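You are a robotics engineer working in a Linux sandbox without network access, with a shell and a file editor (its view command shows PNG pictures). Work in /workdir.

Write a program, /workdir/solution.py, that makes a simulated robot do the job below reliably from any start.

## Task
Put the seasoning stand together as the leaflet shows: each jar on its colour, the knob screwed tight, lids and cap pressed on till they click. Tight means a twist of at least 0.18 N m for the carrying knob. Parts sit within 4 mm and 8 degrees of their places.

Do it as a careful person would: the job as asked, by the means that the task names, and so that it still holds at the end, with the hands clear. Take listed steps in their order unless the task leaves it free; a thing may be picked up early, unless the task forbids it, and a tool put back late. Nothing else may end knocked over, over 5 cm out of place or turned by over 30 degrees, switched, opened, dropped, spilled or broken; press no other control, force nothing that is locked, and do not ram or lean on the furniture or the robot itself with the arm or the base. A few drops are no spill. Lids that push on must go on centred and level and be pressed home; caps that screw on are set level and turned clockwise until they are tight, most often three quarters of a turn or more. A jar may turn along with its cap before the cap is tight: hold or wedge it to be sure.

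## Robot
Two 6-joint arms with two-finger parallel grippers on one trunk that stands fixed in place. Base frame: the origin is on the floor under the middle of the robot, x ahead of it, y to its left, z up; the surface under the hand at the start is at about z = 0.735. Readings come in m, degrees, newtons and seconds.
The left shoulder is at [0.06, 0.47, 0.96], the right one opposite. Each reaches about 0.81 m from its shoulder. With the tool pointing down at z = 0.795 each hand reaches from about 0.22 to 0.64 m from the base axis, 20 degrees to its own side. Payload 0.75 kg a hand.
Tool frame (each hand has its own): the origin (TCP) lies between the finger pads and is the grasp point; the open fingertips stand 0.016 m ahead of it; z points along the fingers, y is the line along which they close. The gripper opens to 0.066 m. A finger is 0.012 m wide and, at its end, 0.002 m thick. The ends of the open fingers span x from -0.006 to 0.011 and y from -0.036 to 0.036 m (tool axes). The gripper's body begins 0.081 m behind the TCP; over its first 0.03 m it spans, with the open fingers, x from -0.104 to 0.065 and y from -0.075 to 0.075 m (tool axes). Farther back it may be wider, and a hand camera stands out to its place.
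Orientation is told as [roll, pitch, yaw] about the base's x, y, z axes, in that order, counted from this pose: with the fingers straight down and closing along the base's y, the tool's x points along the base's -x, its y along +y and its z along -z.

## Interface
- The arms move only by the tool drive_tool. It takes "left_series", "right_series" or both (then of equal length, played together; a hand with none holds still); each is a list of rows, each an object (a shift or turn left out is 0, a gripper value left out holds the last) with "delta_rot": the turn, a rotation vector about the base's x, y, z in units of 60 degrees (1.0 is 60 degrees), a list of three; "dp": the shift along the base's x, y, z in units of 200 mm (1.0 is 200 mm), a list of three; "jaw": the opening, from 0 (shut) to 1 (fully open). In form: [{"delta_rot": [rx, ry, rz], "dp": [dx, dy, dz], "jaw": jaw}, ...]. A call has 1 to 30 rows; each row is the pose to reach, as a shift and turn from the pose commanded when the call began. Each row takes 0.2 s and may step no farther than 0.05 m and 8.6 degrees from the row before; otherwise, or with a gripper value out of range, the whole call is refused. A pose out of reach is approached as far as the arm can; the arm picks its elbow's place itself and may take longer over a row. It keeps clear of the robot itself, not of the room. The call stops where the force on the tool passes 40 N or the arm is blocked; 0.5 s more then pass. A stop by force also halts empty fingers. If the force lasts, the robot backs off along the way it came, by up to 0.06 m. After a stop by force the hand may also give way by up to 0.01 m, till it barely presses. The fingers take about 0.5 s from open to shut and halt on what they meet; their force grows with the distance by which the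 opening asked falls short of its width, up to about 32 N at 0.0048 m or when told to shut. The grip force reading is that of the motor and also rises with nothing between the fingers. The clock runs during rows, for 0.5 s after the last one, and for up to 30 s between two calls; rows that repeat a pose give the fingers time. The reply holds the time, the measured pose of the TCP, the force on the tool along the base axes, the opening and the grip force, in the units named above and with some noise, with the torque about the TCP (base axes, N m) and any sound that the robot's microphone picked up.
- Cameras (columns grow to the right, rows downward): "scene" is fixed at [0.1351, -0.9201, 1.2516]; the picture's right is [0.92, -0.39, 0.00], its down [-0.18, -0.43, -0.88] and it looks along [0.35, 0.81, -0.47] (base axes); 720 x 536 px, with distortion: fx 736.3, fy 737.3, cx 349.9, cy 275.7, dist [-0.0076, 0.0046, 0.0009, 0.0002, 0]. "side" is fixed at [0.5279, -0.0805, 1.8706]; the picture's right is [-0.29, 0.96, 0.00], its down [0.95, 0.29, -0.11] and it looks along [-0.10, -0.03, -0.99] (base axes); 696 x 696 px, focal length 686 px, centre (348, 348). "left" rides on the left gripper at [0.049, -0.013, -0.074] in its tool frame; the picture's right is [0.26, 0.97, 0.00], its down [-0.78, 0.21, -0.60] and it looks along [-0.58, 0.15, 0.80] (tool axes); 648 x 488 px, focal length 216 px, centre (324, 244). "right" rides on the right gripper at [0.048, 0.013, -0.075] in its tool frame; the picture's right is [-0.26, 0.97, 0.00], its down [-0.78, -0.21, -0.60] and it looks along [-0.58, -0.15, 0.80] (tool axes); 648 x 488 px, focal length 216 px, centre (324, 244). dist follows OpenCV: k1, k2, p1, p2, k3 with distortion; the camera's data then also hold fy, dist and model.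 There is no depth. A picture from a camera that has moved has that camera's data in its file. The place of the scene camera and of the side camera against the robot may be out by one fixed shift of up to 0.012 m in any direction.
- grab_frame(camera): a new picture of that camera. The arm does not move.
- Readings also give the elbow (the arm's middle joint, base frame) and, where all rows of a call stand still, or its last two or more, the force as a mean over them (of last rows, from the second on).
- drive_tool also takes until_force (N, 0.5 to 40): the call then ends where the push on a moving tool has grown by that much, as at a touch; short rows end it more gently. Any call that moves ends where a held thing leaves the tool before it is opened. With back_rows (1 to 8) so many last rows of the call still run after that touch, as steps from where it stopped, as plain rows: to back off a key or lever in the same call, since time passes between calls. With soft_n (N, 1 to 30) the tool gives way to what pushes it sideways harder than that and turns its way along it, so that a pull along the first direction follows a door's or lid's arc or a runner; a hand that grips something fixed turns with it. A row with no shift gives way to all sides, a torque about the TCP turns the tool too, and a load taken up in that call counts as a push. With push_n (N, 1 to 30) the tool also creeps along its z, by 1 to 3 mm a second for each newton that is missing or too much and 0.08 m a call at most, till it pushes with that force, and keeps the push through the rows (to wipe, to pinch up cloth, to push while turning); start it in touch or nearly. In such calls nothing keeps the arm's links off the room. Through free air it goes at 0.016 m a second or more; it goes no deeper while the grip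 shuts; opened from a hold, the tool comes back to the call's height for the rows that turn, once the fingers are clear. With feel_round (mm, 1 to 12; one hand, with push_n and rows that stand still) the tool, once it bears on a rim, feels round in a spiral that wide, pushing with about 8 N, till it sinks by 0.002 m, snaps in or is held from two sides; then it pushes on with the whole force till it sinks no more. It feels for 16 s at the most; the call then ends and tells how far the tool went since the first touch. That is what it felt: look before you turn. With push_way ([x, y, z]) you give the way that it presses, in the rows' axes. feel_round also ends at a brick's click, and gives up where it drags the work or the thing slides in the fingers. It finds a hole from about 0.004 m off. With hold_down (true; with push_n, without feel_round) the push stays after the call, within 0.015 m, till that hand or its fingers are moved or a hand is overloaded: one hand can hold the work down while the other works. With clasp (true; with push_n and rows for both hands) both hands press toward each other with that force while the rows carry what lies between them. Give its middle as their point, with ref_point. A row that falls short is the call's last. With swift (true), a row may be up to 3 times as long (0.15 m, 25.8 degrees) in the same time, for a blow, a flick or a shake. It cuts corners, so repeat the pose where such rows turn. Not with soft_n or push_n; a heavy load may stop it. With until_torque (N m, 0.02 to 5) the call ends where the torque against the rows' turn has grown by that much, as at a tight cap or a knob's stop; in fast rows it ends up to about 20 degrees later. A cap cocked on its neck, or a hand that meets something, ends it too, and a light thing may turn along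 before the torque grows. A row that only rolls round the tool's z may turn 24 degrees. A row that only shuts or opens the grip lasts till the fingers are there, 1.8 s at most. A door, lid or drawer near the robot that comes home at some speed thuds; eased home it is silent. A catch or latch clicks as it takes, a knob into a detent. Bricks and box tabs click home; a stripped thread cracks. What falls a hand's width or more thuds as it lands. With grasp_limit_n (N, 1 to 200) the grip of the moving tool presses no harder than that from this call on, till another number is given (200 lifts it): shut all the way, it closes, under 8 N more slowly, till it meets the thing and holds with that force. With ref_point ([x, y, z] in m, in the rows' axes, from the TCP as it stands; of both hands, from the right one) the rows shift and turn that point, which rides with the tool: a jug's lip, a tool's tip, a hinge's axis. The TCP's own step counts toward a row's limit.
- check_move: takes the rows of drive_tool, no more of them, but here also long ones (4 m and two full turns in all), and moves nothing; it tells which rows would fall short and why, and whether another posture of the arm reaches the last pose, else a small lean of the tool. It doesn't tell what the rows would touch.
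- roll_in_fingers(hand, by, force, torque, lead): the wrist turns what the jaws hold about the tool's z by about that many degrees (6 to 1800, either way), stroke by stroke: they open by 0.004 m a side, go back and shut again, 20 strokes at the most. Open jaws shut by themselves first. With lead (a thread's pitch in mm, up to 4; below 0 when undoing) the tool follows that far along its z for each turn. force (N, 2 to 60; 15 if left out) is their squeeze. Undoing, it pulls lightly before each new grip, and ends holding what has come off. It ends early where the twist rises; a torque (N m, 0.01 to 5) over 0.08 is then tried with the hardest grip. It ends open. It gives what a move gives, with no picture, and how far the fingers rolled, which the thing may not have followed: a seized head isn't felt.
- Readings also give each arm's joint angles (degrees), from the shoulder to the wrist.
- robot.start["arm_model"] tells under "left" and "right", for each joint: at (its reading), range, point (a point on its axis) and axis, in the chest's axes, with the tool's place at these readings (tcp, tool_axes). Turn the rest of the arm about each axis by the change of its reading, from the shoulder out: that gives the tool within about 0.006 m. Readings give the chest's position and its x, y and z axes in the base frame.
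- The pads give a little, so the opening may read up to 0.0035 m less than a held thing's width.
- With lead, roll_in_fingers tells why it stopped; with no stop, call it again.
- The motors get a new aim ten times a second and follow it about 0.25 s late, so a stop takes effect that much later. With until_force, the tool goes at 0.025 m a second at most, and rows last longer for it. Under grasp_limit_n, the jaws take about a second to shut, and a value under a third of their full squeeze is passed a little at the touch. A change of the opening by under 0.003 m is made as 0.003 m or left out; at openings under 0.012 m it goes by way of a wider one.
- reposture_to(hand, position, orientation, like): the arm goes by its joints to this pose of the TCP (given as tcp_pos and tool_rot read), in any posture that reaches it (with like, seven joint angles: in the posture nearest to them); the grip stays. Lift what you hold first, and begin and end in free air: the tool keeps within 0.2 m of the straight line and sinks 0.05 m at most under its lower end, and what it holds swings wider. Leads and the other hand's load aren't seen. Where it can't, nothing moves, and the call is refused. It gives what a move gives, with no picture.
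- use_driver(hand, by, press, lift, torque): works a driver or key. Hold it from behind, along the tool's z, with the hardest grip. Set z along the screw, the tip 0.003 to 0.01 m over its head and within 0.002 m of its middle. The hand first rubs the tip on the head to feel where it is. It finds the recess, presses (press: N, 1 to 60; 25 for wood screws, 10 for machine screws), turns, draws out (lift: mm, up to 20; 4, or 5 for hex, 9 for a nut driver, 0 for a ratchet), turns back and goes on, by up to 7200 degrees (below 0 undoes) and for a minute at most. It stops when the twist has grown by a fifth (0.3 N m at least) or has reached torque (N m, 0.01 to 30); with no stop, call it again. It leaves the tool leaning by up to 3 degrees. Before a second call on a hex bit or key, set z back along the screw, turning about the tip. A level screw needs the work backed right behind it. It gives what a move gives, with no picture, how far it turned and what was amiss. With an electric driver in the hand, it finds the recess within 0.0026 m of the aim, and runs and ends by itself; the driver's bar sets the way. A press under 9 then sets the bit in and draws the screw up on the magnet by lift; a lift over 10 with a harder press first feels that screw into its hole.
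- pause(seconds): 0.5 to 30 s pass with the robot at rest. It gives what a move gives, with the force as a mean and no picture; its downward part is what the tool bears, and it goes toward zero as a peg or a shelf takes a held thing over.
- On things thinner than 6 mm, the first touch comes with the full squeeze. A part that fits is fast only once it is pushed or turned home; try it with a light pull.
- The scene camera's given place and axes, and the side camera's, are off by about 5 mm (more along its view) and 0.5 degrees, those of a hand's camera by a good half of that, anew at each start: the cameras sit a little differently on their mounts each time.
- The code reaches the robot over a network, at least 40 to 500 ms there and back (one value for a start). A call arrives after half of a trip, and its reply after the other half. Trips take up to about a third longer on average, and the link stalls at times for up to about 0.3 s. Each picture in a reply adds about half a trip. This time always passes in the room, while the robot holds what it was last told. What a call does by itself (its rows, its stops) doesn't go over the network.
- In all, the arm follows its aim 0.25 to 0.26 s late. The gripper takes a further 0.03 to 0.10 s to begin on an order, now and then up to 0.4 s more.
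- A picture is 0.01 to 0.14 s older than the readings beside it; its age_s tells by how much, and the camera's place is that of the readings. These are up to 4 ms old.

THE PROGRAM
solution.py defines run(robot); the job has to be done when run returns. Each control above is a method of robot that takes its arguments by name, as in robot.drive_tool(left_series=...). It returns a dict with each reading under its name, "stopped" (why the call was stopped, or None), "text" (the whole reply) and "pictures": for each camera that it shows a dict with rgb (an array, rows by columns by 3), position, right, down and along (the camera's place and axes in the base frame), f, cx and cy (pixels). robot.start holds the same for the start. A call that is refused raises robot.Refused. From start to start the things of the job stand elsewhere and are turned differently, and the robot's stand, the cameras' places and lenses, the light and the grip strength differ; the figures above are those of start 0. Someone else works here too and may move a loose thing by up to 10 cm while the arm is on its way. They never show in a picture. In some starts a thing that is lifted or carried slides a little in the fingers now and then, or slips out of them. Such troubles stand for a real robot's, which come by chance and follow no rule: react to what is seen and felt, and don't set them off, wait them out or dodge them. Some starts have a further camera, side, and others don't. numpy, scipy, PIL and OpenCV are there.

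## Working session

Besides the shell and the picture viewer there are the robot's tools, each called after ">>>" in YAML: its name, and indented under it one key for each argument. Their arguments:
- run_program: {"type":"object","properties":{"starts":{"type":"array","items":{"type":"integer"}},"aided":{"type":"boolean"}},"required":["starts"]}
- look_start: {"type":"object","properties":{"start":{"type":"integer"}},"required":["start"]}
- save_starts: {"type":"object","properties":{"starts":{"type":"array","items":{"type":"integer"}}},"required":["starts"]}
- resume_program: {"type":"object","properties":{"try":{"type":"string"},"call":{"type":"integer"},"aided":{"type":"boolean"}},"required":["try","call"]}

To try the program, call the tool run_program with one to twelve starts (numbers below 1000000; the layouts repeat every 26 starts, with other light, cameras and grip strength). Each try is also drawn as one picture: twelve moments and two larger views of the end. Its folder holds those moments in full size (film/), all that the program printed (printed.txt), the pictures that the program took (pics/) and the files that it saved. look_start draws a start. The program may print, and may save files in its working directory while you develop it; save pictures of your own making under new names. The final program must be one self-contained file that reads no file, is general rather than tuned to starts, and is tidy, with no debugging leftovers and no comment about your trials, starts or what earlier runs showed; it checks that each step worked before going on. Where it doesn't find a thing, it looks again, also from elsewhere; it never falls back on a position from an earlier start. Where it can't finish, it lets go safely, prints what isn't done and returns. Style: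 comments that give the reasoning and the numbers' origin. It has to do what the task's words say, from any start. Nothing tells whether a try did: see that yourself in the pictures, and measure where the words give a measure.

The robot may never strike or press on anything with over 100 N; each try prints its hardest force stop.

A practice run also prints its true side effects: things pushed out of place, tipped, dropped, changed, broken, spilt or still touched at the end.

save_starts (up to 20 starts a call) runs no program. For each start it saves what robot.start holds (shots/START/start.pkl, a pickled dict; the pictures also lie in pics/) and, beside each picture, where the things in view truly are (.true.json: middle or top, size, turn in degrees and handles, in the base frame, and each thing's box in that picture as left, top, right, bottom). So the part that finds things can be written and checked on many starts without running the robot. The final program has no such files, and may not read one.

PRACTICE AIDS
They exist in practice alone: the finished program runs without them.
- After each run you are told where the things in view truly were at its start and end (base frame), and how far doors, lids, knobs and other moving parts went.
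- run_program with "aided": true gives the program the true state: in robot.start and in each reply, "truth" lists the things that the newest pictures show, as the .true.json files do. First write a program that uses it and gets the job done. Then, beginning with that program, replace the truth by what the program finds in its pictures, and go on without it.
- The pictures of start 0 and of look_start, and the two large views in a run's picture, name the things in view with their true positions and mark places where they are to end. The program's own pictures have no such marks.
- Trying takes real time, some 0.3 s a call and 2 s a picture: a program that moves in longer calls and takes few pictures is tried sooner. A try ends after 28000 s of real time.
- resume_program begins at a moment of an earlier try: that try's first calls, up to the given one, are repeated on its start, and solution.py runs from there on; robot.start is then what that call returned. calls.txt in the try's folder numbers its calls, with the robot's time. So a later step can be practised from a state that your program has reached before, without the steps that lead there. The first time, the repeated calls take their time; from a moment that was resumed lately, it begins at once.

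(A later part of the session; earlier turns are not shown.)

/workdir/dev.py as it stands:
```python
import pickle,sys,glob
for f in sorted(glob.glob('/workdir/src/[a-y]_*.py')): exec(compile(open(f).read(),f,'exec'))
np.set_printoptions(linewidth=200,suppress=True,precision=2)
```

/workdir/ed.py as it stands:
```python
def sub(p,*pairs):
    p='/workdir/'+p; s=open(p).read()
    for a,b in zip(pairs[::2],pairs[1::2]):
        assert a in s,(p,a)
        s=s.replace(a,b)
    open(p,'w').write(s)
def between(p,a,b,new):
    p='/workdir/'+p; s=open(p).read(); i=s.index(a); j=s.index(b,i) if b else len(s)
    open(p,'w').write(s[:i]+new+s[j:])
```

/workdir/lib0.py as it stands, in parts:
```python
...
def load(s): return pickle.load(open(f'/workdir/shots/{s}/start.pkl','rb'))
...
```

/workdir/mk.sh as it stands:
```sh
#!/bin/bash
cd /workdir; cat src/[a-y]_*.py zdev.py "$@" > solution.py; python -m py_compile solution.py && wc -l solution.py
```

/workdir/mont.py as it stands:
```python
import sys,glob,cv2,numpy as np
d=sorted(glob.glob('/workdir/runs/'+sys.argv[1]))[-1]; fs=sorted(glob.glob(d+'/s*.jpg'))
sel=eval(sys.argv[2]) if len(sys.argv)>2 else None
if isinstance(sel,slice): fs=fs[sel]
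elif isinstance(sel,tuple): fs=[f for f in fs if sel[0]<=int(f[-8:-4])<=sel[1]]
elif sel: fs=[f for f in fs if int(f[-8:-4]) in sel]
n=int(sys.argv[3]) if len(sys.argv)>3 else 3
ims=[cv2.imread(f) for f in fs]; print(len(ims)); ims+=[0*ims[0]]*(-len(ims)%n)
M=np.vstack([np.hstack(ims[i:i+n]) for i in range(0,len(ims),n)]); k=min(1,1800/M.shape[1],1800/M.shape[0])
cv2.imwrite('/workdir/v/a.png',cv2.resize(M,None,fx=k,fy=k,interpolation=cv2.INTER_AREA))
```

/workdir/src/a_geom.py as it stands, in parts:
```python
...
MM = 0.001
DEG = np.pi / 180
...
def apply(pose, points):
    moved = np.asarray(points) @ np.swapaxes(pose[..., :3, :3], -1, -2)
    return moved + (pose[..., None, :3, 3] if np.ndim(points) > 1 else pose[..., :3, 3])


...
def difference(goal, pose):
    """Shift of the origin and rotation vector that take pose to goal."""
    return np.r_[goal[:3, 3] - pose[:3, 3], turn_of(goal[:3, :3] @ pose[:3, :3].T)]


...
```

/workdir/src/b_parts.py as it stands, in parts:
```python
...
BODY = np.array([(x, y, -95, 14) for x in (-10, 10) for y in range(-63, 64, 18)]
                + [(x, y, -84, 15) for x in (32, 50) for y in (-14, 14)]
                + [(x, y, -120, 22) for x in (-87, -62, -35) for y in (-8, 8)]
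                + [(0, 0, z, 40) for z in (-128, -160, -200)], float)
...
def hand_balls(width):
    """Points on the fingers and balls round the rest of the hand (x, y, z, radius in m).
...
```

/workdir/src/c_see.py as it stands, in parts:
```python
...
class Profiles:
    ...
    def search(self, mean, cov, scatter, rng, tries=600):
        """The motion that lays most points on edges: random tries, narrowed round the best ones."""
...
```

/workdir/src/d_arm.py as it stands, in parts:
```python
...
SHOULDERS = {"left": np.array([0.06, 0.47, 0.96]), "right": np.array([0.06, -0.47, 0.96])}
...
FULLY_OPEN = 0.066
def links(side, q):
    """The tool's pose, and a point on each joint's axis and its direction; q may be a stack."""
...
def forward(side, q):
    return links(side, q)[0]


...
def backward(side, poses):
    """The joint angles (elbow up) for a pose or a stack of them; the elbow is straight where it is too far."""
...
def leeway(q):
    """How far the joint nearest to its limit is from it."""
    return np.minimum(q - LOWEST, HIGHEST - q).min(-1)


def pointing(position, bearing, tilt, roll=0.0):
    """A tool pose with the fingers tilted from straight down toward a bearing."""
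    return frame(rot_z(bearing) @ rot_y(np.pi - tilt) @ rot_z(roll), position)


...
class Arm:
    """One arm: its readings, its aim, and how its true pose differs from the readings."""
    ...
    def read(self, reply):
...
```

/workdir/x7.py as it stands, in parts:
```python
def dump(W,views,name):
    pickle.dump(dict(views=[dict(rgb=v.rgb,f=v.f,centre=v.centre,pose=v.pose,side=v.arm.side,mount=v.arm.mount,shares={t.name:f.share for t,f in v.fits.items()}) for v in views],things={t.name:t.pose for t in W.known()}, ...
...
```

```bash
cd /workdir && cat > pic.py <<'E'
import glob,json,cv2,numpy as np,re,sys
def picfile(run,call):
    n=0
    for l in open('/workdir/runs/%s/calls.txt'%run):
        p=l.split()
        if len(p)>3 and p[0].isdigit() and p[3]=='grab_frame':
            n+=1
            if int(p[0])>=call: break
    return sorted(glob.glob('/workdir/runs/%s/pics/%03d_*.png'%(run,n)))[0]
def crops(L,box=(230,130,470,370),k=2.4,cols=3,out='/workdir/v/a.png'):
    ims=[]
    for run,call in L:
        im=cv2.imread(picfile(run,call))[box[1]:box[3],box[0]:box[2]]; im=cv2.resize(im,None,fx=k,fy=k,interpolation=cv2.INTER_CUBIC)
        cv2.putText(im,'%s %d'%(run[-7:],call),(5,20),0,0.6,(255,255,255),2); ims.append(im)
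    ims+=[0*ims[0]]*(-len(ims)%cols); cv2.imwrite(out,np.vstack([np.hstack(ims[i:i+cols]) for i in range(0,len(ims),cols)]))
E
python -c "
from pic import *
print(picfile('016_start1',655))
crops([('016_start1',655),('016_start3',325),('016_start0',342),('016_start0',378),('016_start0',436),('016_start2',316),('016_start2',491),('016_start7',352),('016_start7',399)],box=(200,130,450,340))"
```

```text
Traceback (most recent call last):
  File "<string>", line 3, in <module>
    print(picfile('016_start1',655))
          ~~~~~~~^^^^^^^^^^^^^^^^^^
  File "/workdir/pic.py", line 9, in picfile
    return sorted(glob.glob('/workdir/runs/%s/pics/%03d_*.png'%(run,n)))[0]
           ~~~~~~~~~~~~~~~~~~~~~~~~~~~~~~~~~~~~~~~~~~~~~~~~~~~~~~~~~~~~~^^^
IndexError: list index out of range
```

View /workdir/v/a.png

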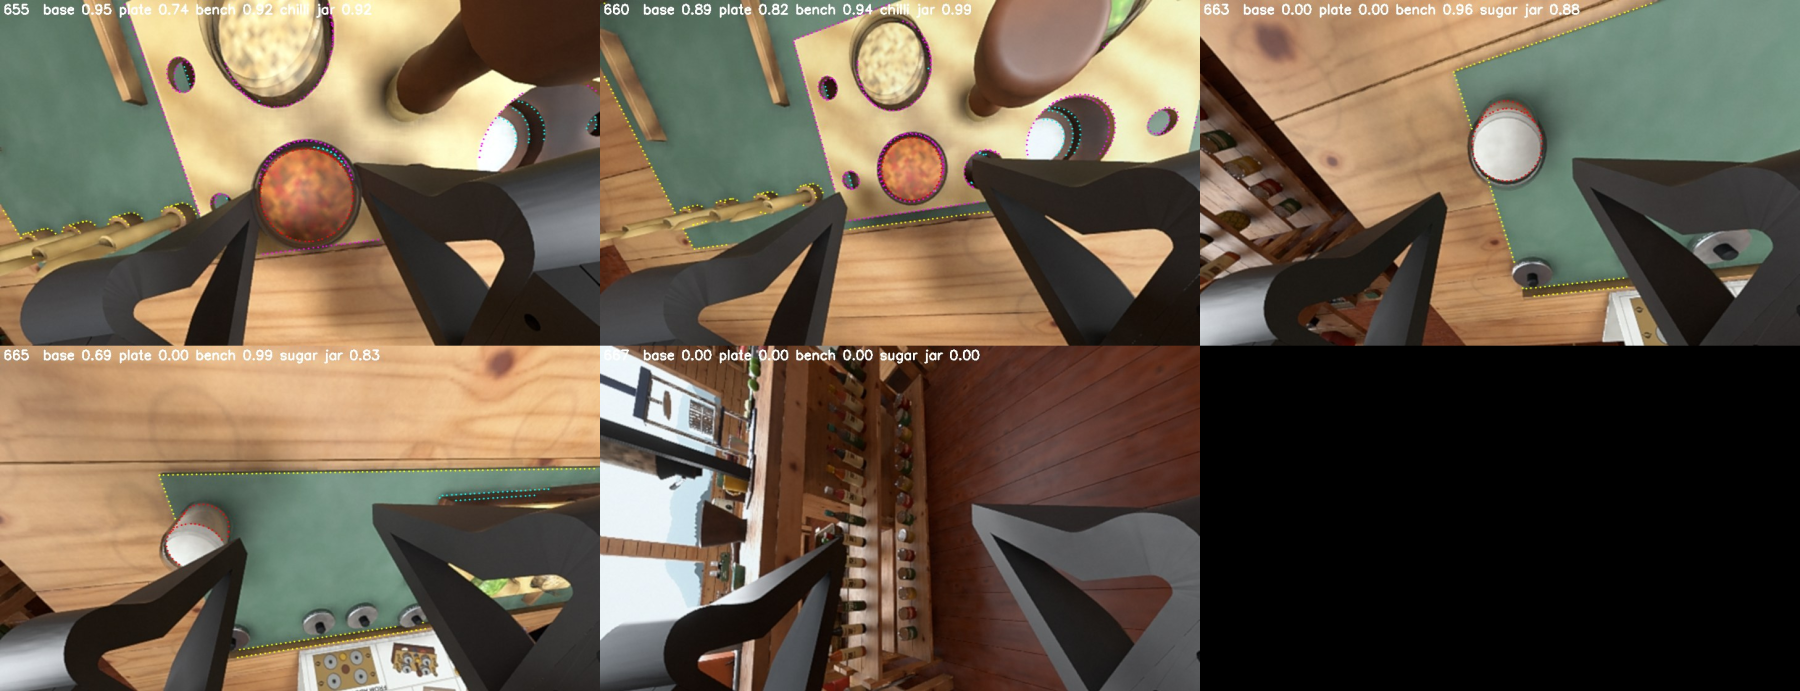

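```bash
cd /workdir && ls runs/016_start1/pics | sed -n '6,14p;980,990p' | tr '\n' ' '; grep -c grab_frame runs/016_start1/calls.txt; head -5 runs/016_start1/calls.txt
```

```text
000_scene.png 000_side.json 000_side.png 004_right.json 004_right.png 006_right.json 006_right.png 009_right.json 009_right.png 980_left.png 984_left.json 984_left.png 988_left.json 988_left.png 991_left.json 991_left.png 996_left.json 996_left.png 490
1 4.9 s drive_tool
2 7.6 s drive_tool
3 7.9 s grab_frame
4 11.5 s drive_tool
5 11.8 s grab_frame
```

```bash
cd /workdir && python - <<'E'
from ed import *
between('pic.py','def picfile','def crops','''def picfile(run,call):
    fs=sorted(glob.glob('/workdir/runs/%s/pics/*.png'%run),key=lambda f:int(f.split('/')[-1].split('_')[0]))
    return next(f for f in fs if int(f.split('/')[-1].split('_')[0])>=call+1)
''')
E
python -c "
from pic import *
print(picfile('016_start1',655))
crops([('016_start1',655),('016_start3',325),('016_start0',342),('016_start0',378),('016_start0',436),('016_start2',316),('016_start2',491),('016_start7',352),('016_start7',399)],box=(200,130,450,340))"
```

```text
/workdir/runs/016_start1/pics/660_right.png
```

View /workdir/v/a.png

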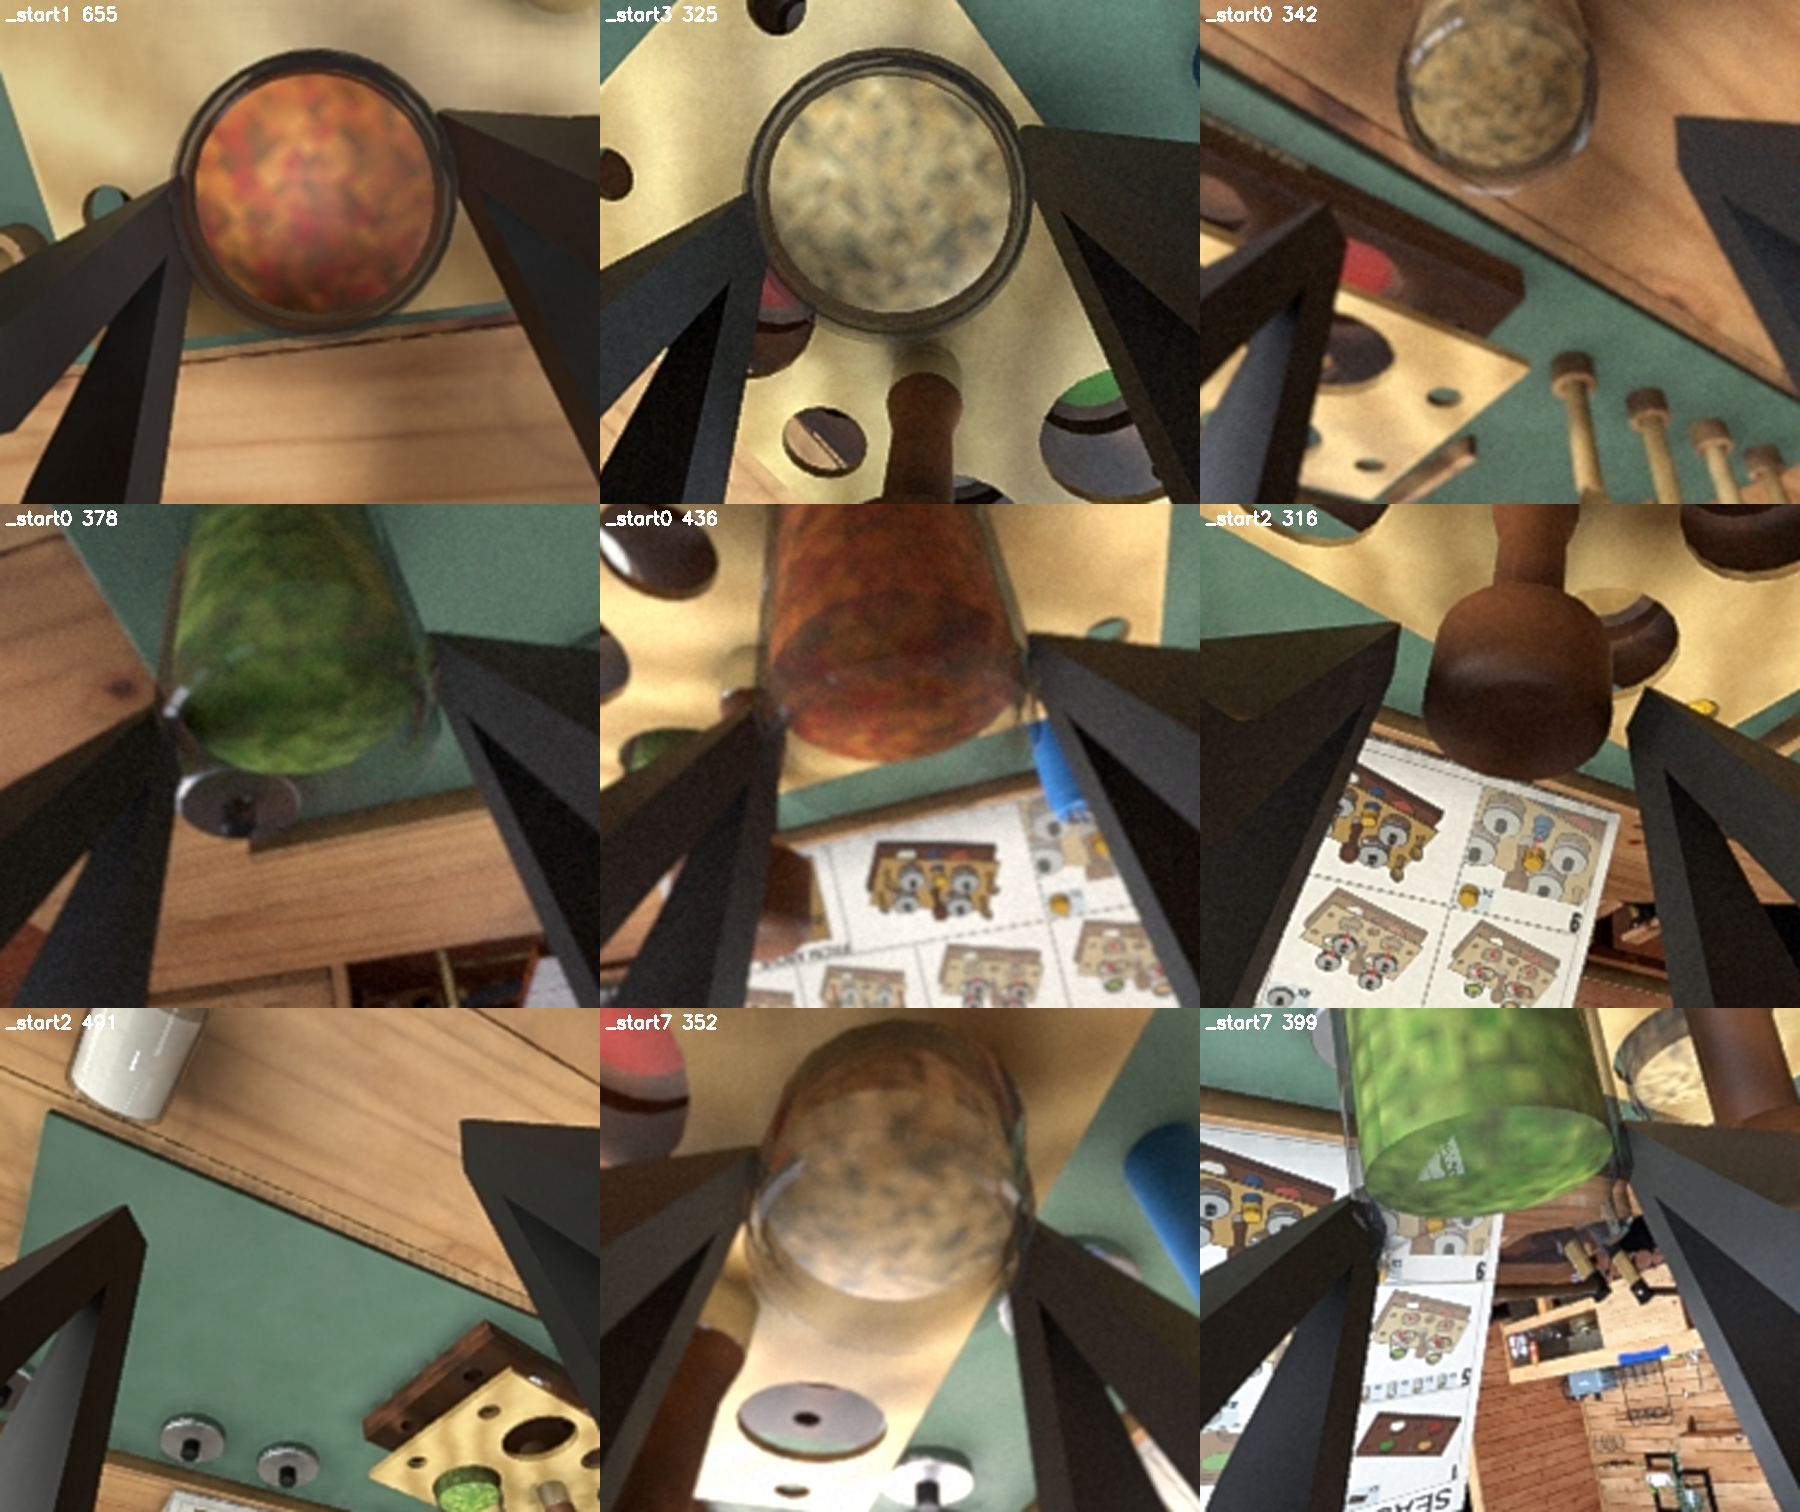

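```bash
cd /workdir && cat > x8.py <<'E'
def log(*a): pass
def run(robot):
    rng=np.random.default_rng(1); out=[]
    for side in ('left','right'):
        arm=Arm(robot,side); here=forward(side,arm.q); s=np.sign(SHOULDERS[side][1]); n=0
        while n<350:
            p=np.array([rng.uniform(0.2,0.45),s*rng.uniform(-0.15,0.55),rng.uniform(0.745,0.85)])
            T=pointing(p,rng.uniform(-1.3,1.3),rng.uniform(0,75)*DEG,rng.uniform(-np.pi,np.pi) if rng.random()<0.4 else rng.choice([0,np.pi])+rng.normal()*0.3)
            q=backward(side,T)
            if leeway(q)<3*DEG: continue
            B=hand_balls(FULLY_OPEN); P=np.vstack([apply(T,B[:,:3]),links(side,q)[1][3]]); r=np.r_[B[:,3],0.04]
            d=np.maximum(P[:,0]-r-0.16,P[:,2]-r-0.83).min()
            if not -0.05<d<0.06: continue
            up=q.copy(); up[1]-=25*DEG
            qs=np.vstack([np.linspace(arm.q,up,7)[1:],np.linspace(up,q,13)[1:]])
            steps=[difference(x,here) for x in forward(side,qs)]
            rows=[{"dp":(st[:3]/0.2).tolist(),"delta_rot":(st[3:]/(60*DEG)).tolist()} for st in steps]
            try: r=robot.check_move(**{side+'_series':rows})
            except robot.Refused as e: r={'text':'REFUSED '+str(e)}
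            out.append((side,qs,r['text'],{k:v for k,v in r.items() if k not in('text','pictures')})); n+=1
    pickle.dump(out,open('body.pkl','wb'))
    for o in out[:3]: print(o[2][:600],list(o[3]))
E
./mk.sh x8.py
```

```text
2075 solution.py
```

>>> run_program:
  starts: [0]

```text
start 0: the program ran to its end; ended at 60 s after 700 calls; force stops 0; side effects: none; picture: runs/017_start0/film.png
truly, at the start (base frame, m): bamboo spacer middle [0.375, -0.25, 0.745], turned -82.0 degrees; bamboo guard plate middle [0.595, 0.229, 0.763], turned -90.0 degrees; chilli jar middle [0.419, -0.31, 0.78], turned -52.0 degrees; sugar jar middle [0.405, -0.473, 0.78], turned 106.0 degrees; peanut jar middle [0.528, -0.311, 0.78], turned -90.0 degrees; pickle jar middle [0.524, -0.414, 0.78], turned -74.0 degrees; bamboo spoon middle [0.445, 0.319, 0.796], turned -90.0 degrees; bamboo spoon middle [0.445, 0.259, 0.796], turned -90.0 degrees; bamboo spoon middle [0.445, 0.199, 0.796], turned -90.0 degrees; bamboo spoon middle [0.445, 0.139, 0.796], turned -90.0 degrees; toothpick pot middle [0.61, 0.044, 0.78], turned -162.0 degrees; carrying knob middle [0.51, -0.231, 0.79], turned -90.0 degrees; jar lid middle [0.602, -0.13, 0.757], turned -179.0 degrees; jar lid middle [0.648, -0.24, 0.757], turned -89.0 degrees; jar lid middle [0.625, -0.311, 0.757], turned -90.0 degrees; jar lid middle [0.643, -0.468, 0.757], turned -154.0 degrees
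truly, at the end (base frame, m): bamboo spacer middle [0.375, -0.25, 0.745], turned -82.0 degrees; bamboo guard plate middle [0.595, 0.229, 0.763], turned -90.0 degrees; chilli jar middle [0.419, -0.31, 0.78], turned -52.0 degrees; sugar jar middle [0.405, -0.473, 0.78], turned 106.0 degrees; peanut jar middle [0.528, -0.311, 0.78], turned -90.0 degrees; pickle jar middle [0.524, -0.414, 0.78], turned -74.0 degrees; bamboo spoon middle [0.445, 0.319, 0.796], turned -90.0 degrees; bamboo spoon middle [0.445, 0.259, 0.796], turned -90.0 degrees; bamboo spoon middle [0.445, 0.199, 0.796], turned -90.0 degrees; bamboo spoon middle [0.445, 0.139, 0.796], turned -90.0 degrees; toothpick pot middle [0.61, 0.044, 0.78], turned -162.0 degrees; carrying knob middle [0.51, -0.231, 0.79], turned -90.0 degrees; jar lid middle [0.602, -0.13, 0.757], turned -179.0 degrees; jar lid middle [0.648, -0.24, 0.757], turned -89.0 degrees; jar lid middle [0.625, -0.311, 0.757], turned -90.0 degrees; jar lid middle [0.643, -0.468, 0.757], turned -154.0 degrees
every row is in reach ['stopped', 'every row is in reach']
left hand would fall short: row 17, 18 (row 17: the arm would meet the robot's body; short by 0.015 m and 2.0 degrees; no clear posture reaches the last pose from here; it does with the tool turned by [5.0, 6.0, 13.0] degrees about the base axes) ['stopped', 'left hand would fall short']
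every row is in reach ['stopped', 'every row is in reach']
```

```bash
cd /workdir && export OMP_NUM_THREADS=1 OPENBLAS_NUM_THREADS=1; cat > q2.py <<'E'
exec(open('dev.py').read())
import re,collections
D=pickle.load(open('runs/017_start0/body.pkl','rb'))
print(collections.Counter(re.sub(r'[-\d.]+','',t.split('(row')[1].split(';')[0]) if '(row' in t else t[:40] for s,q,t,_ in D))
S=[];Q=[];Y=[]
for s,qs,t,_ in D:
    if 'every row' in t: S.append(s);Q.append(qs[-1]);Y.append(0)
    elif "robot's body" in t:
        k=int(re.search(r'\(row (\d+)',t).group(1))-1
        if k>=7: S+= [s,s];Q+=[qs[k],qs[k-1]];Y+=[1,0]
Y=np.array(Y); print(len(Y),Y.sum())
B=hand_balls(FULLY_OPEN); nb=len(BODY)
P=[];Wr=[];E=[];TT=[]
for s,q in zip(S,Q):
    T,pts,_=links(s,q); P.append(apply(T,B[:,:3])); Wr.append(pts[3]); E.append(pts[2]); TT.append(T)
P=np.array(P);Wr=np.array(Wr);E=np.array(E);TT=np.array(TT)
pickle.dump((S,Q,Y,P,Wr,E,TT),open('body2.pkl','wb'))
def box(P,x,z):
    a,b=P[...,0]-x,P[...,2]-z
    return np.where((a>0)&(b>0),np.hypot(a,b),np.maximum(a,b))
res=[]
for x in np.arange(0.10,0.26,0.005):
  for z in np.arange(0.78,0.96,0.005):
    dh=(box(P,x,z)-B[:,3]).min(1); dw=box(Wr,x,z)
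    for rw in (0,0.03,0.045,0.06):
      for m in (-0.01,0,0.01,0.02,0.03):
        d=np.minimum(dh,dw-rw)-m
        res.append((((d<0)!=Y).sum(),round(x,3),round(z,3),rw,m))
res.sort(); print(res[:8])
_,x,z,rw,m=res[0]
d=np.minimum((box(P,x,z)-B[:,3]).min(1),box(Wr,x,z)-rw)-m
print('hit d pct',np.percentile(d[Y==1],[50,90,97,100])/MM,'free',np.percentile(d[Y==0],[0,3,10])/MM)
for i in np.argsort(-d*(Y==1)-1e3*(Y==0)*-1*-1)[:0]: pass
for i in sorted(np.flatnonzero(Y==1),key=lambda i:-d[i])[:12]: print(S[i],round(d[i]/MM),(Q[i]/DEG).round(),(TT[i][:3,3]/MM).round(),(Wr[i]/MM).round())
E
python q2.py
```

```text
Counter({'every row is in reach': 356, " : the arm would meet the robot's body": 188, ' : joint  at its end ( is at the shoulder)': 76, ' : the arm would meet the other arm': 65, ' : the arm is stretched': 15})
722 183
[(np.int64(86), np.float64(0.175), np.float64(0.825), 0, 0), (np.int64(86), np.float64(0.175), np.float64(0.825), 0.03, 0), (np.int64(86), np.float64(0.175), np.float64(0.825), 0.045, 0), (np.int64(88), np.float64(0.17), np.float64(0.815), 0, 0.01), (np.int64(88), np.float64(0.17), np.float64(0.815), 0.03, 0.01), (np.int64(88), np.float64(0.17), np.float64(0.815), 0.045, 0.01), (np.int64(89), np.float64(0.175), np.float64(0.825), 0.06, 0), (np.int64(91), np.float64(0.17), np.float64(0.815), 0.06, 0.01)]
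hit d pct [-3.62  9.24 24.66 59.92] free [-32.61  -3.82   1.65]
left 60 [  14.  -10.  157.  -29.   19. -139.] [285. 493. 823.] [ 225.  510. 1012.]
right 59 [-21. -13. 159.  41.  15. 112.] [ 292. -524.  836.] [ 209. -528. 1018.]
left 56 [ 27. -15. 160. -53.  35. -76.] [270. 475. 845.] [ 196.  541. 1019.]
right 37 [  19.    5.  153.   -2.   16. -157.] [ 273. -397.  779.] [ 249. -403.  977.]
right 27 [-20.  -1. 159.  63.  17.  70.] [ 280. -496.  796.] [ 218. -528.  983.]
left 25 [ 30. -18. 162. -46.  38. 145.] [249. 479. 845.] [ 184.  541. 1023.]
right 24 [  56.   17.  134.  -20.   32. -106.] [ 248. -253.  769.] [ 221. -228.  965.]
right 23 [-49.  -8. 159.  60.  41.  24.] [ 261. -528.  838.] [ 166. -591. 1003.]
right 22 [ -57.   -1.  157.   58.   45. -146.] [ 250. -542.  829.] [ 154. -617.  987.]
right 21 [-40. -20. 161.  21.  29.  93.] [ 224. -562.  839.] [ 170. -563. 1032.]
right 18 [ 24. -27. 161.  -5.  34.  84.] [ 225. -406.  852.] [ 182. -415. 1047.]
right 18 [ 22.  -6. 156.  12.  23. 144.] [ 246. -378.  808.] [ 227. -402. 1005.]
```

```bash
cd /workdir && export OMP_NUM_THREADS=1 OPENBLAS_NUM_THREADS=1; cat > q3.py <<'E'
exec(open('dev.py').read())
import re,collections
D=pickle.load(open('runs/017_start0/body.pkl','rb'))
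c=collections.Counter()
for s,qs,t,_ in D:
    if 'at its end' in t or 'stretched' in t:
        k=int(re.search(r'\(row (\d+)',t).group(1))-1
        j=re.search(r'joint (\d)',t); j=j and int(j.group(1)); c[j,k>=7]+=1
        if c[j,k>=7]<4: print(s,j,k,(qs[k]/DEG).round(),t[t.index('short by'):][:35])
print(c)
S,Q,Y,P,Wr,E,TT=pickle.load(open('body2.pkl','rb')); Q=np.array(Q); B=hand_balls(FULLY_OPEN)
def box(P,x,z):
    a,b=P[...,0]-x,P[...,2]-z
    return np.where((a>0)&(b>0),np.hypot(a,b),np.maximum(a,b))
ok=Q[:,2]<145*DEG
print(ok.sum(),Y[ok].sum())
# few spheres in the tool frame
from scipy.optimize import differential_evolution
T=TT[ok]; y=Y[ok]
def dist(p):
    x,z=p[:2]; C=np.array([[0,0,-0.2],[0,0,-0.14],[0,0,-0.09],[0,0,-0.04],[0,0,0],[-0.075,0,-0.12],[0.045,0,-0.09],[0,0.055,-0.095],[0,-0.055,-0.095]])
    r=np.r_[p[2:9],p[9],p[9]]
    return (box(apply(T,C),x,z)-r)
def loss(p):
    d=dist(p).min(1); return np.logaddexp(0,np.where(y==1,d,-d)/0.002).clip(0,6).sum()
r=differential_evolution(loss,[(0.12,0.2),(0.79,0.86)]+[(-0.02,0.09)]*8,seed=0,maxiter=150,tol=1e-4,polish=False)
print(r.fun,(r.x/MM).round()); d=dist(r.x).min(1); print('wrong',((d<0)!=y).sum(),np.percentile(d[y==1],[50,90,97,100])/MM,np.percentile(d[y==0],[0,3,10])/MM)
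print(collections.Counter(dist(r.x).argmin(1)[y==1]))
d=(box(P[ok],0.175,0.825)-B[:,3]).min(1);print('balls',np.percentile(d[y==1],[50,90,97,100])/MM,np.percentile(d[y==0],[0,3,10])/MM)
E
python q3.py
```

```text
left None 4 [-70.  35.  56.  21.  48. 108.] short by 0.04 m and 282.0 degrees; 
left 6 4 [-68.   3. 120.  32.  27. 121.] short by 0.005 m and 35.0 degrees; 
left 6 5 [-55.   1. 110.  26.  44. 117.] short by 0.003 m and 48.0 degrees; 
left None 5 [-74.  31.  66.  55.  66. 101.] short by 0.028 m and 283.0 degrees;
left 6 5 [-74.   0. 128.  48.  32.  84.] short by 0.009 m and 54.0 degrees; 
left None 5 [-69.  37.  53.  32.  42. 112.] short by 0.038 m and 299.0 degrees;
left None 10 [-72.  45.  54.  37.  60.  96.] short by 0.02 m and 327.0 degrees; 
left None 8 [-68.  25.  71.  24.  59. 105.] short by 0.015 m and 275.0 degrees;
right 6 17 [ 60.  29. 120. -66.  57. -70.] short by 0.005 m and 101.0 degrees;
right 6 11 [ 59. -13. 141. -32.  38. -99.] short by 0.002 m and 56.0 degrees; 
right 6 7 [ 90.  10. 131. -53.  74. -59.] short by 0.004 m and 102.0 degrees;
Counter({(6, False): 73, (None, False): 13, (6, True): 3, (None, True): 2})
532 133
196.7009776204488 [163. 816.  41.  48.  15.  57.  52.  46.  32.  41.]
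wrong 73 [-4.87  5.48 12.46 20.98] [-11.55  -3.84   1.26]
Counter({np.int64(3): 38, np.int64(5): 29, np.int64(4): 23, np.int64(6): 16, np.int64(8): 15, np.int64(7): 10, np.int64(0): 1, np.int64(1): 1})
balls [-4.87  0.39  1.59 23.72] [-14.57  -4.5    0.87]
```

```bash
cd /workdir && cat rp.py fl.py t5.py t7.py; grep -h "best cap\|LOCATE cap" runs/016_start*/log.txt | head -20 | cut -c1-90; grep -B1 NONE o1.txt o2.txt | cut -c1-150; grep -c 015 o1.txt o2.txt
```

```text
from dev import *
import dev,lib0,json,os,time
exec(open('/workdir/zdev.py').read(),dev.__dict__); dev.World.look=dev._look
from dev import *
def pic(d,n,cam):
    p=json.load(open(f'{d}/pics/{n:03d}_{cam}.json')); p['rgb']=cv2.imread(f'{d}/pics/{n:03d}_{cam}.png')[...,::-1]; return p
class Replay:
    "gives the logged pictures in turn; moves only advance to the readings of the next picture"
    def __init__(s,run):
        s.d=d='/workdir/runs/'+run; s.L=pickle.load(open(d+'/log.pkl','rb')); s.n=0
        s.start=pickle.load(open(d+'/start.pkl','rb')) if os.path.exists(d+'/start.pkl') else None
        s.shots=[l for l in s.L if l[1]=='grab_frame']
        s.num=dict(zip([l[0] for l in s.shots],sorted(k for k in (int(os.path.basename(f).split('_')[0]) for f in glob.glob(d+'/pics/*.json') if 'true' not in f) if k)))
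    def goto(s,W,l):
        a=getattr(W,l[2]['camera']); a.read([m for m in s.L if m[0]<l[0] and m[1]=='drive_tool' and a.side+'_series' in m[2]][-1][3]); s.n=l[0]; return a
    def grab_frame(s,camera): return {'pictures':{camera:pic(s.d,s.num[s.n],camera)}}
def start_of(R):
    # readings at the start were not logged: take the camera's place as the tool's
    st=dict(R.L[0][3]); st['pictures']={c:pic(R.d,0,c) for c in ('left','right','scene')}; return st
def replay_survey(run):
    R=Replay(run); R.start=start_of(R)
    for side in ('left','right'):   # seat the camera on the first picture of that hand instead
        l=next(l for l in R.shots if l[2]['camera']==side); R.start['pictures'][side]=pic(R.d,R.num[l[0]],side)
        R.start.update({k:v for k,v in [m for m in R.L if m[0]<l[0] and m[1]=='drive_tool' and side+'_series' in m[2]][-1][3].items() if k.startswith(side)})
    W=World(R)
    def lr(W,P):
        V=[]
        for l in R.shots[:10]:
            v=W.look(R.goto(W,l)); V.append((v,inverse(W.bench.pose)@v.pose))
        for v,p in V: v.pose=W.bench.pose@p
        raise StopIteration([v for v,_ in V if v.placed])
    dev.look_round=lr
    try: survey(W)
    except StopIteration as e: return W,e.args[0]
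if __name__=='__main__':
  for run in sys.argv[1:]:
    t0=time.time(); W,V=replay_survey(run)
    print(run,' '.join('%s%d/%d/%d'%(v.arm.side[0],*[v.fits[t].share*100 for t in W.things[:3]]) for v in V),W.bench.pose[:2,3]/MM,'%.0fs'%(time.time()-t0))
    for v in V: v.arm=v.fits=None
    W.robot=W.left.robot=W.right.robot=None
    pickle.dump((W,V),open(f'/workdir/runs/{run}/wv.pkl','wb'))
from rp import *
def loadwv(run):
    W,V=pickle.load(open(f'/workdir/runs/{run}/wv.pkl','rb')); s=int(run.split('start')[1])
    for t,k in zip(W.things,(BENCH,BASE,PLATE)): t.kind=k
    T=lib0.truth(s%26); pl=next(t for t in T if 'plate' in t['name'])['centre']; M=W.bench.pose@shift(-pl[0]+0.1129,-pl[1]+0.2847,-MAT_TOP); out=[]
    for t in T:
        n=next(k for k in KINDS if k in t['name'] and k!='base'); out.append((n,apply(M,t['centre']),t['tilt'],t['yaw']))
    return W,V,out
RUNS=sorted(os.path.basename(os.path.dirname(f)) for f in glob.glob('/workdir/runs/*/wv.pkl'))
from fl import *
import time
ORDER=['pot','cap','pickle','chilli','sugar','lid','lid','lid','lid','knob','peanut','spacer']
for r in sys.argv[1:] or RUNS:
    W,V,T=loadwv(r); t0=time.time(); out=[]
    for n,c,tilt,yaw in T:
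        if n=='spoon': W.put(W.add('spoon',SPOON),shift(c[0],c[1],MAT_TOP),spread(MM,DEG))
    for n in ORDER:
        th=W.add(n,KINDS[n]); S=Search(W,V,th); t1=time.time()
        C=S.candidates(apply(W.bench.pose,grid(-0.2,0.25,-0.52,0.25,4*MM))); F=sorted([S.refine(p) for _,p in C[:6]],key=lambda f:-f[0])
        if not F: out.append(n+' NONE'); continue
        sc,p=F[0]; m=apply(p,th.kind.middle); W.put(th,p,spread(MM,DEG))
        tr=min([t for t in T if t[0]==n],key=lambda t:np.linalg.norm(t[1]-m),default=None)
        far=[c for c in C if np.linalg.norm(apply(c[1],th.kind.middle)-m)>0.03]
        out.append('%s %.2f/%.2f/%.2f'%(n,sc,C[0][0],far[0][0] if far else 0)+(' d%.0f t%.0f'%(np.linalg.norm(tr[1]-m)/MM,np.arccos(p[2,2])/DEG-tr[2]) if tr else ''))
    print(r,'%.0fs'%(time.time()-t0),' | '.join(out),flush=True)
    ims=[overlay(W,v,W.things[3:],1) for v in V]; ims+=[0*ims[0]]*(12-len(ims))
    cv2.imwrite('v/f_%s.png'%r[-2:],np.vstack([np.hstack([m[:300] for m in ims[i:i+3]]) for i in range(0,12,3)]))
from fl import *
import time
def build(r):
    W,V,T=loadwv(r); cnt={}
    for t in W.things: t.fast=False; t.alarms=0
    for a in W.arms: a.errors*=0
    for k,at in enumerate(COLLARS):
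        s=W.add('spoon %d'%k,SPOON); sp=collar(W,at); W.put(s,sp.seat,spread(MM,DEG)); s.mouths=sp.mouths
    for n,c,tilt,yaw in T:
        if n in('spoon','plate'): continue
        cnt[n]=cnt.get(n,0)+1; th=W.add(n+' %d'%cnt[n],KINDS[n])
        if tilt>5: p=Search(W,V,th).best(grid(-0.02,0.02,-0.02,0.02,4*MM)+c)[1]
        else: p=shift(c[0],c[1],ground(W,c[None],th)[0])
        W.put(th,p,spread(MM,DEG))
    th=W.add('cap',CAP); W.put(th,Search(W,V,th).best(whole_table(W))[1],spread(MM,DEG))
    return W
def fake(W,parts,goal):
    for _ in range(4):
        moves={t:plan_move(W,t,goal) for t in parts}; t=min(moves,key=lambda t:moves[t].cost); m=moves[t]
        if m.arm is None: print('   NONE',t.name); t.place=goal.seat; return t
        if m.cost>4 or m.to is not goal: print('  ',desc(t,m))
        t.place=m.to.seat; t.mouths=m.to.mouths
        if m.to is goal: return t
if __name__=='__main__':
  for r in sys.argv[1:]:
    W=build(r); steps=leaflet(W); t0=time.time(); print(r,int(r[-2:])%26)
    for _ in range(4):
        t,sp=fetch_early(W,steps)
        if not sp: break
        print('  early',t.name,(t.pose[:2,3]/MM).round(),(sp.pose[:2,3]/MM).round(),'%.0fs'%(time.time()-t0)); fake(W,[t],sp)
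    done=[]
    for parts,goal in steps: done.append(fake(W,[p for p in parts if p not in done],goal))
    print('  %.0fs'%(time.time()-t0),flush=True)
30   best cap 0.53
30 LOCATE cap True [633. -71. 755.] axis [-0.05, -0.01, 1.0] 
30   best cap 0.18
30 LOCATE cap False
60   best cap 0.21
60 LOCATE cap False
30   best cap 0.60
30 LOCATE cap True [ 651. -133.  755.] axis [-0.04, 0.03, 1.0] 
102   best cap 0.26
102 LOCATE cap False
132   best cap 0.29
132 LOCATE cap False
30   best cap 0.62
30 LOCATE cap True [579. 114. 755.] axis [-0.01, -0.01, 1.0] 
30   best cap 0.55
30 LOCATE cap True [582. 169. 755.] axis [0.0, -0.01, 1.0] 
30   best cap 0.64
30 LOCATE cap True [597.  58. 755.] axis [-0.01, -0.0, 1.0] 
30   best cap 0.20
30 LOCATE cap False
o1.txt-   spoon 0(z1.0): left at[ 0.  0. 61.] pitch 0 q[-37.  35.  87.  -0.  58.  38.] op 28 cost 11.3 to [441. 100. 758.] z1.0
o1.txt:   NONE spoon 0
o1.txt-   spoon 1(z1.0): left at[ 0.  0. 61.] pitch 0 q[-31.  29.  97.  -0.  54.  44.] op 28 cost 11.3 to [441. 100. 758.] z1.0
o1.txt:   NONE spoon 1
--
o1.txt-   spoon 0(z1.0): left at[ 0.  0. 61.] pitch 0 q[-37.  35.  86.  -0.  59.  38.] op 28 cost 12.0 to [444.  99. 758.] z1.0
o1.txt:   NONE spoon 0
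o1.txt-   spoon 1(z1.0): left at[ 0.  0. 61.] pitch 0 q[-31.  30.  96.  -0.  54.  44.] op 28 cost 12.0 to [444.  99. 758.] z1.0
o1.txt:   NONE spoon 1
o1.txt-   pot 1(z1.0): left at[ 0.  0. 66.] pitch 28 q[-34.  55.  52.   3.  45.  -5.] op 38 cost 4.0 to [433.  -9. 758.] z1.0
o1.txt:   NONE cap
--
o1.txt-   lid 3(z1.0): right at[ 0.  0. 20.] pitch 35 q[ 30.  67.  40.  24.  45. -43.] op 23 cost 6.2 to [449. -58. 818.] z1.0
o1.txt:   NONE spoon 0
o1.txt:   NONE spoon 1
--
o2.txt-   spoon 3(z1.0): left at[ 0.  0. 61.] pitch 9 q[-19.  22. 110. -11.  43.  64.] op 28 cost 5.7 to [440.  49. 758.] z1.0
o2.txt:   NONE pot 1
o1.txt:6
o2.txt:3
```

```bash
cd /workdir && export OMP_NUM_THREADS=1 OPENBLAS_NUM_THREADS=1; sed -i 's/def lr(W,P):/def lr(W,P,*a):/; s/R.shots\[:10\]/R.shots[:14 if run>"016" else 10]/' rp.py; python - <<'E'
from ed import *
sub('rp.py',"    for v in V: v.arm=v.fits=None\n","    for v in V: v.arm=v.fits=None\n    W.things=W.things[:3]\n")
sub('pic.py',"    fs=sorted(glob.glob('/workdir/runs/%s/pics/*.png'%run),key=lambda f:int(f.split('/')[-1].split('_')[0]))\n    return next(f for f in fs if int(f.split('/')[-1].split('_')[0])>=call+1)\n",
"""    fs=sorted([f for f in glob.glob('/workdir/runs/%s/pics/*.png'%run) if '/000_' not in f],key=lambda f:int(f.split('/')[-1].split('_')[0]))
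    ns=[int(l.split()[0]) for l in open('/workdir/runs/%s/calls.txt'%run) if 'grab_frame' in l]
    return next(f for f,n in zip(fs,ns) if n>=call)
""")
E
(python rp.py 016_start1 016_start6 016_start7 016_start0 & python rp.py 016_start13 016_start14 016_start2 016_start3; wait) | cut -c1-200; python mont.py 016_start1 "(0,30)" 4
```

```text
016_start1 r94/93/73 r99/94/91 r91/92/0 r95/0/0 r85/69/0 r88/95/0 r93/94/0 r86/94/81 r87/90/75 l89/94/79 l87/95/78 l99/93/84 l89/93/91 l90/90/86 [478.6 -58.7] 5s
016_start6 r93/95/73 r98/95/88 r81/94/93 r89/0/0 r67/96/0 r84/96/0 r86/97/0 r89/97/0 r87/89/73 r93/93/75 l91/93/79 l87/89/78 l99/95/82 l93/94/88 [478.1 -57.8] 5s
016_start7 l91/90/88 l86/91/72 l87/90/76 l98/88/83 l96/88/81 l91/89/95 l92/89/0 l90/83/70 r99/90/0 r98/84/0 r94/97/0 r96/85/0 r94/80/0 r91/88/75 [479.2 140.7] 6s
016_start0 r90/88/69 r95/89/72 r80/86/49 r91/0/0 r75/71/0 r87/91/0 r84/91/0 r83/84/0 r85/82/70 r89/88/71 l87/91/76 l90/94/77 l99/94/80 l97/91/84 [486.3 -59.2] 6s
016_start13 r93/95/73 r92/96/82 r98/96/89 r93/95/84 r94/0/0 r71/95/0 r88/96/0 r86/96/0 r91/95/0 r88/92/75 r95/95/77 l91/94/87 l90/96/74 l97/90/82 [ 536.4 -113.9] 6s
016_start14 r96/92/73 r99/94/88 r95/95/94 r92/0/0 r81/89/0 r93/94/0 r91/94/0 r91/86/80 r91/90/74 l90/91/76 l88/93/77 l98/93/80 l97/91/90 l90/86/79 [476.7 -11.7] 5s
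016_start2 r93/91/74 r98/96/90 r83/85/96 r92/0/0 r86/85/0 r91/93/0 r95/0/0 r93/88/75 r94/92/77 l92/93/81 l86/96/78 l98/95/83 l99/93/91 l94/92/86 [479.4  40.5] 5s
016_start3 r92/94/74 r94/95/88 r89/95/90 r94/0/0 r79/97/0 r89/96/0 r87/97/0 r88/95/0 r91/91/75 r93/93/75 l89/91/81 l86/99/77 l99/96/83 l96/94/89 [477.2 -61.4] 6s
14
```

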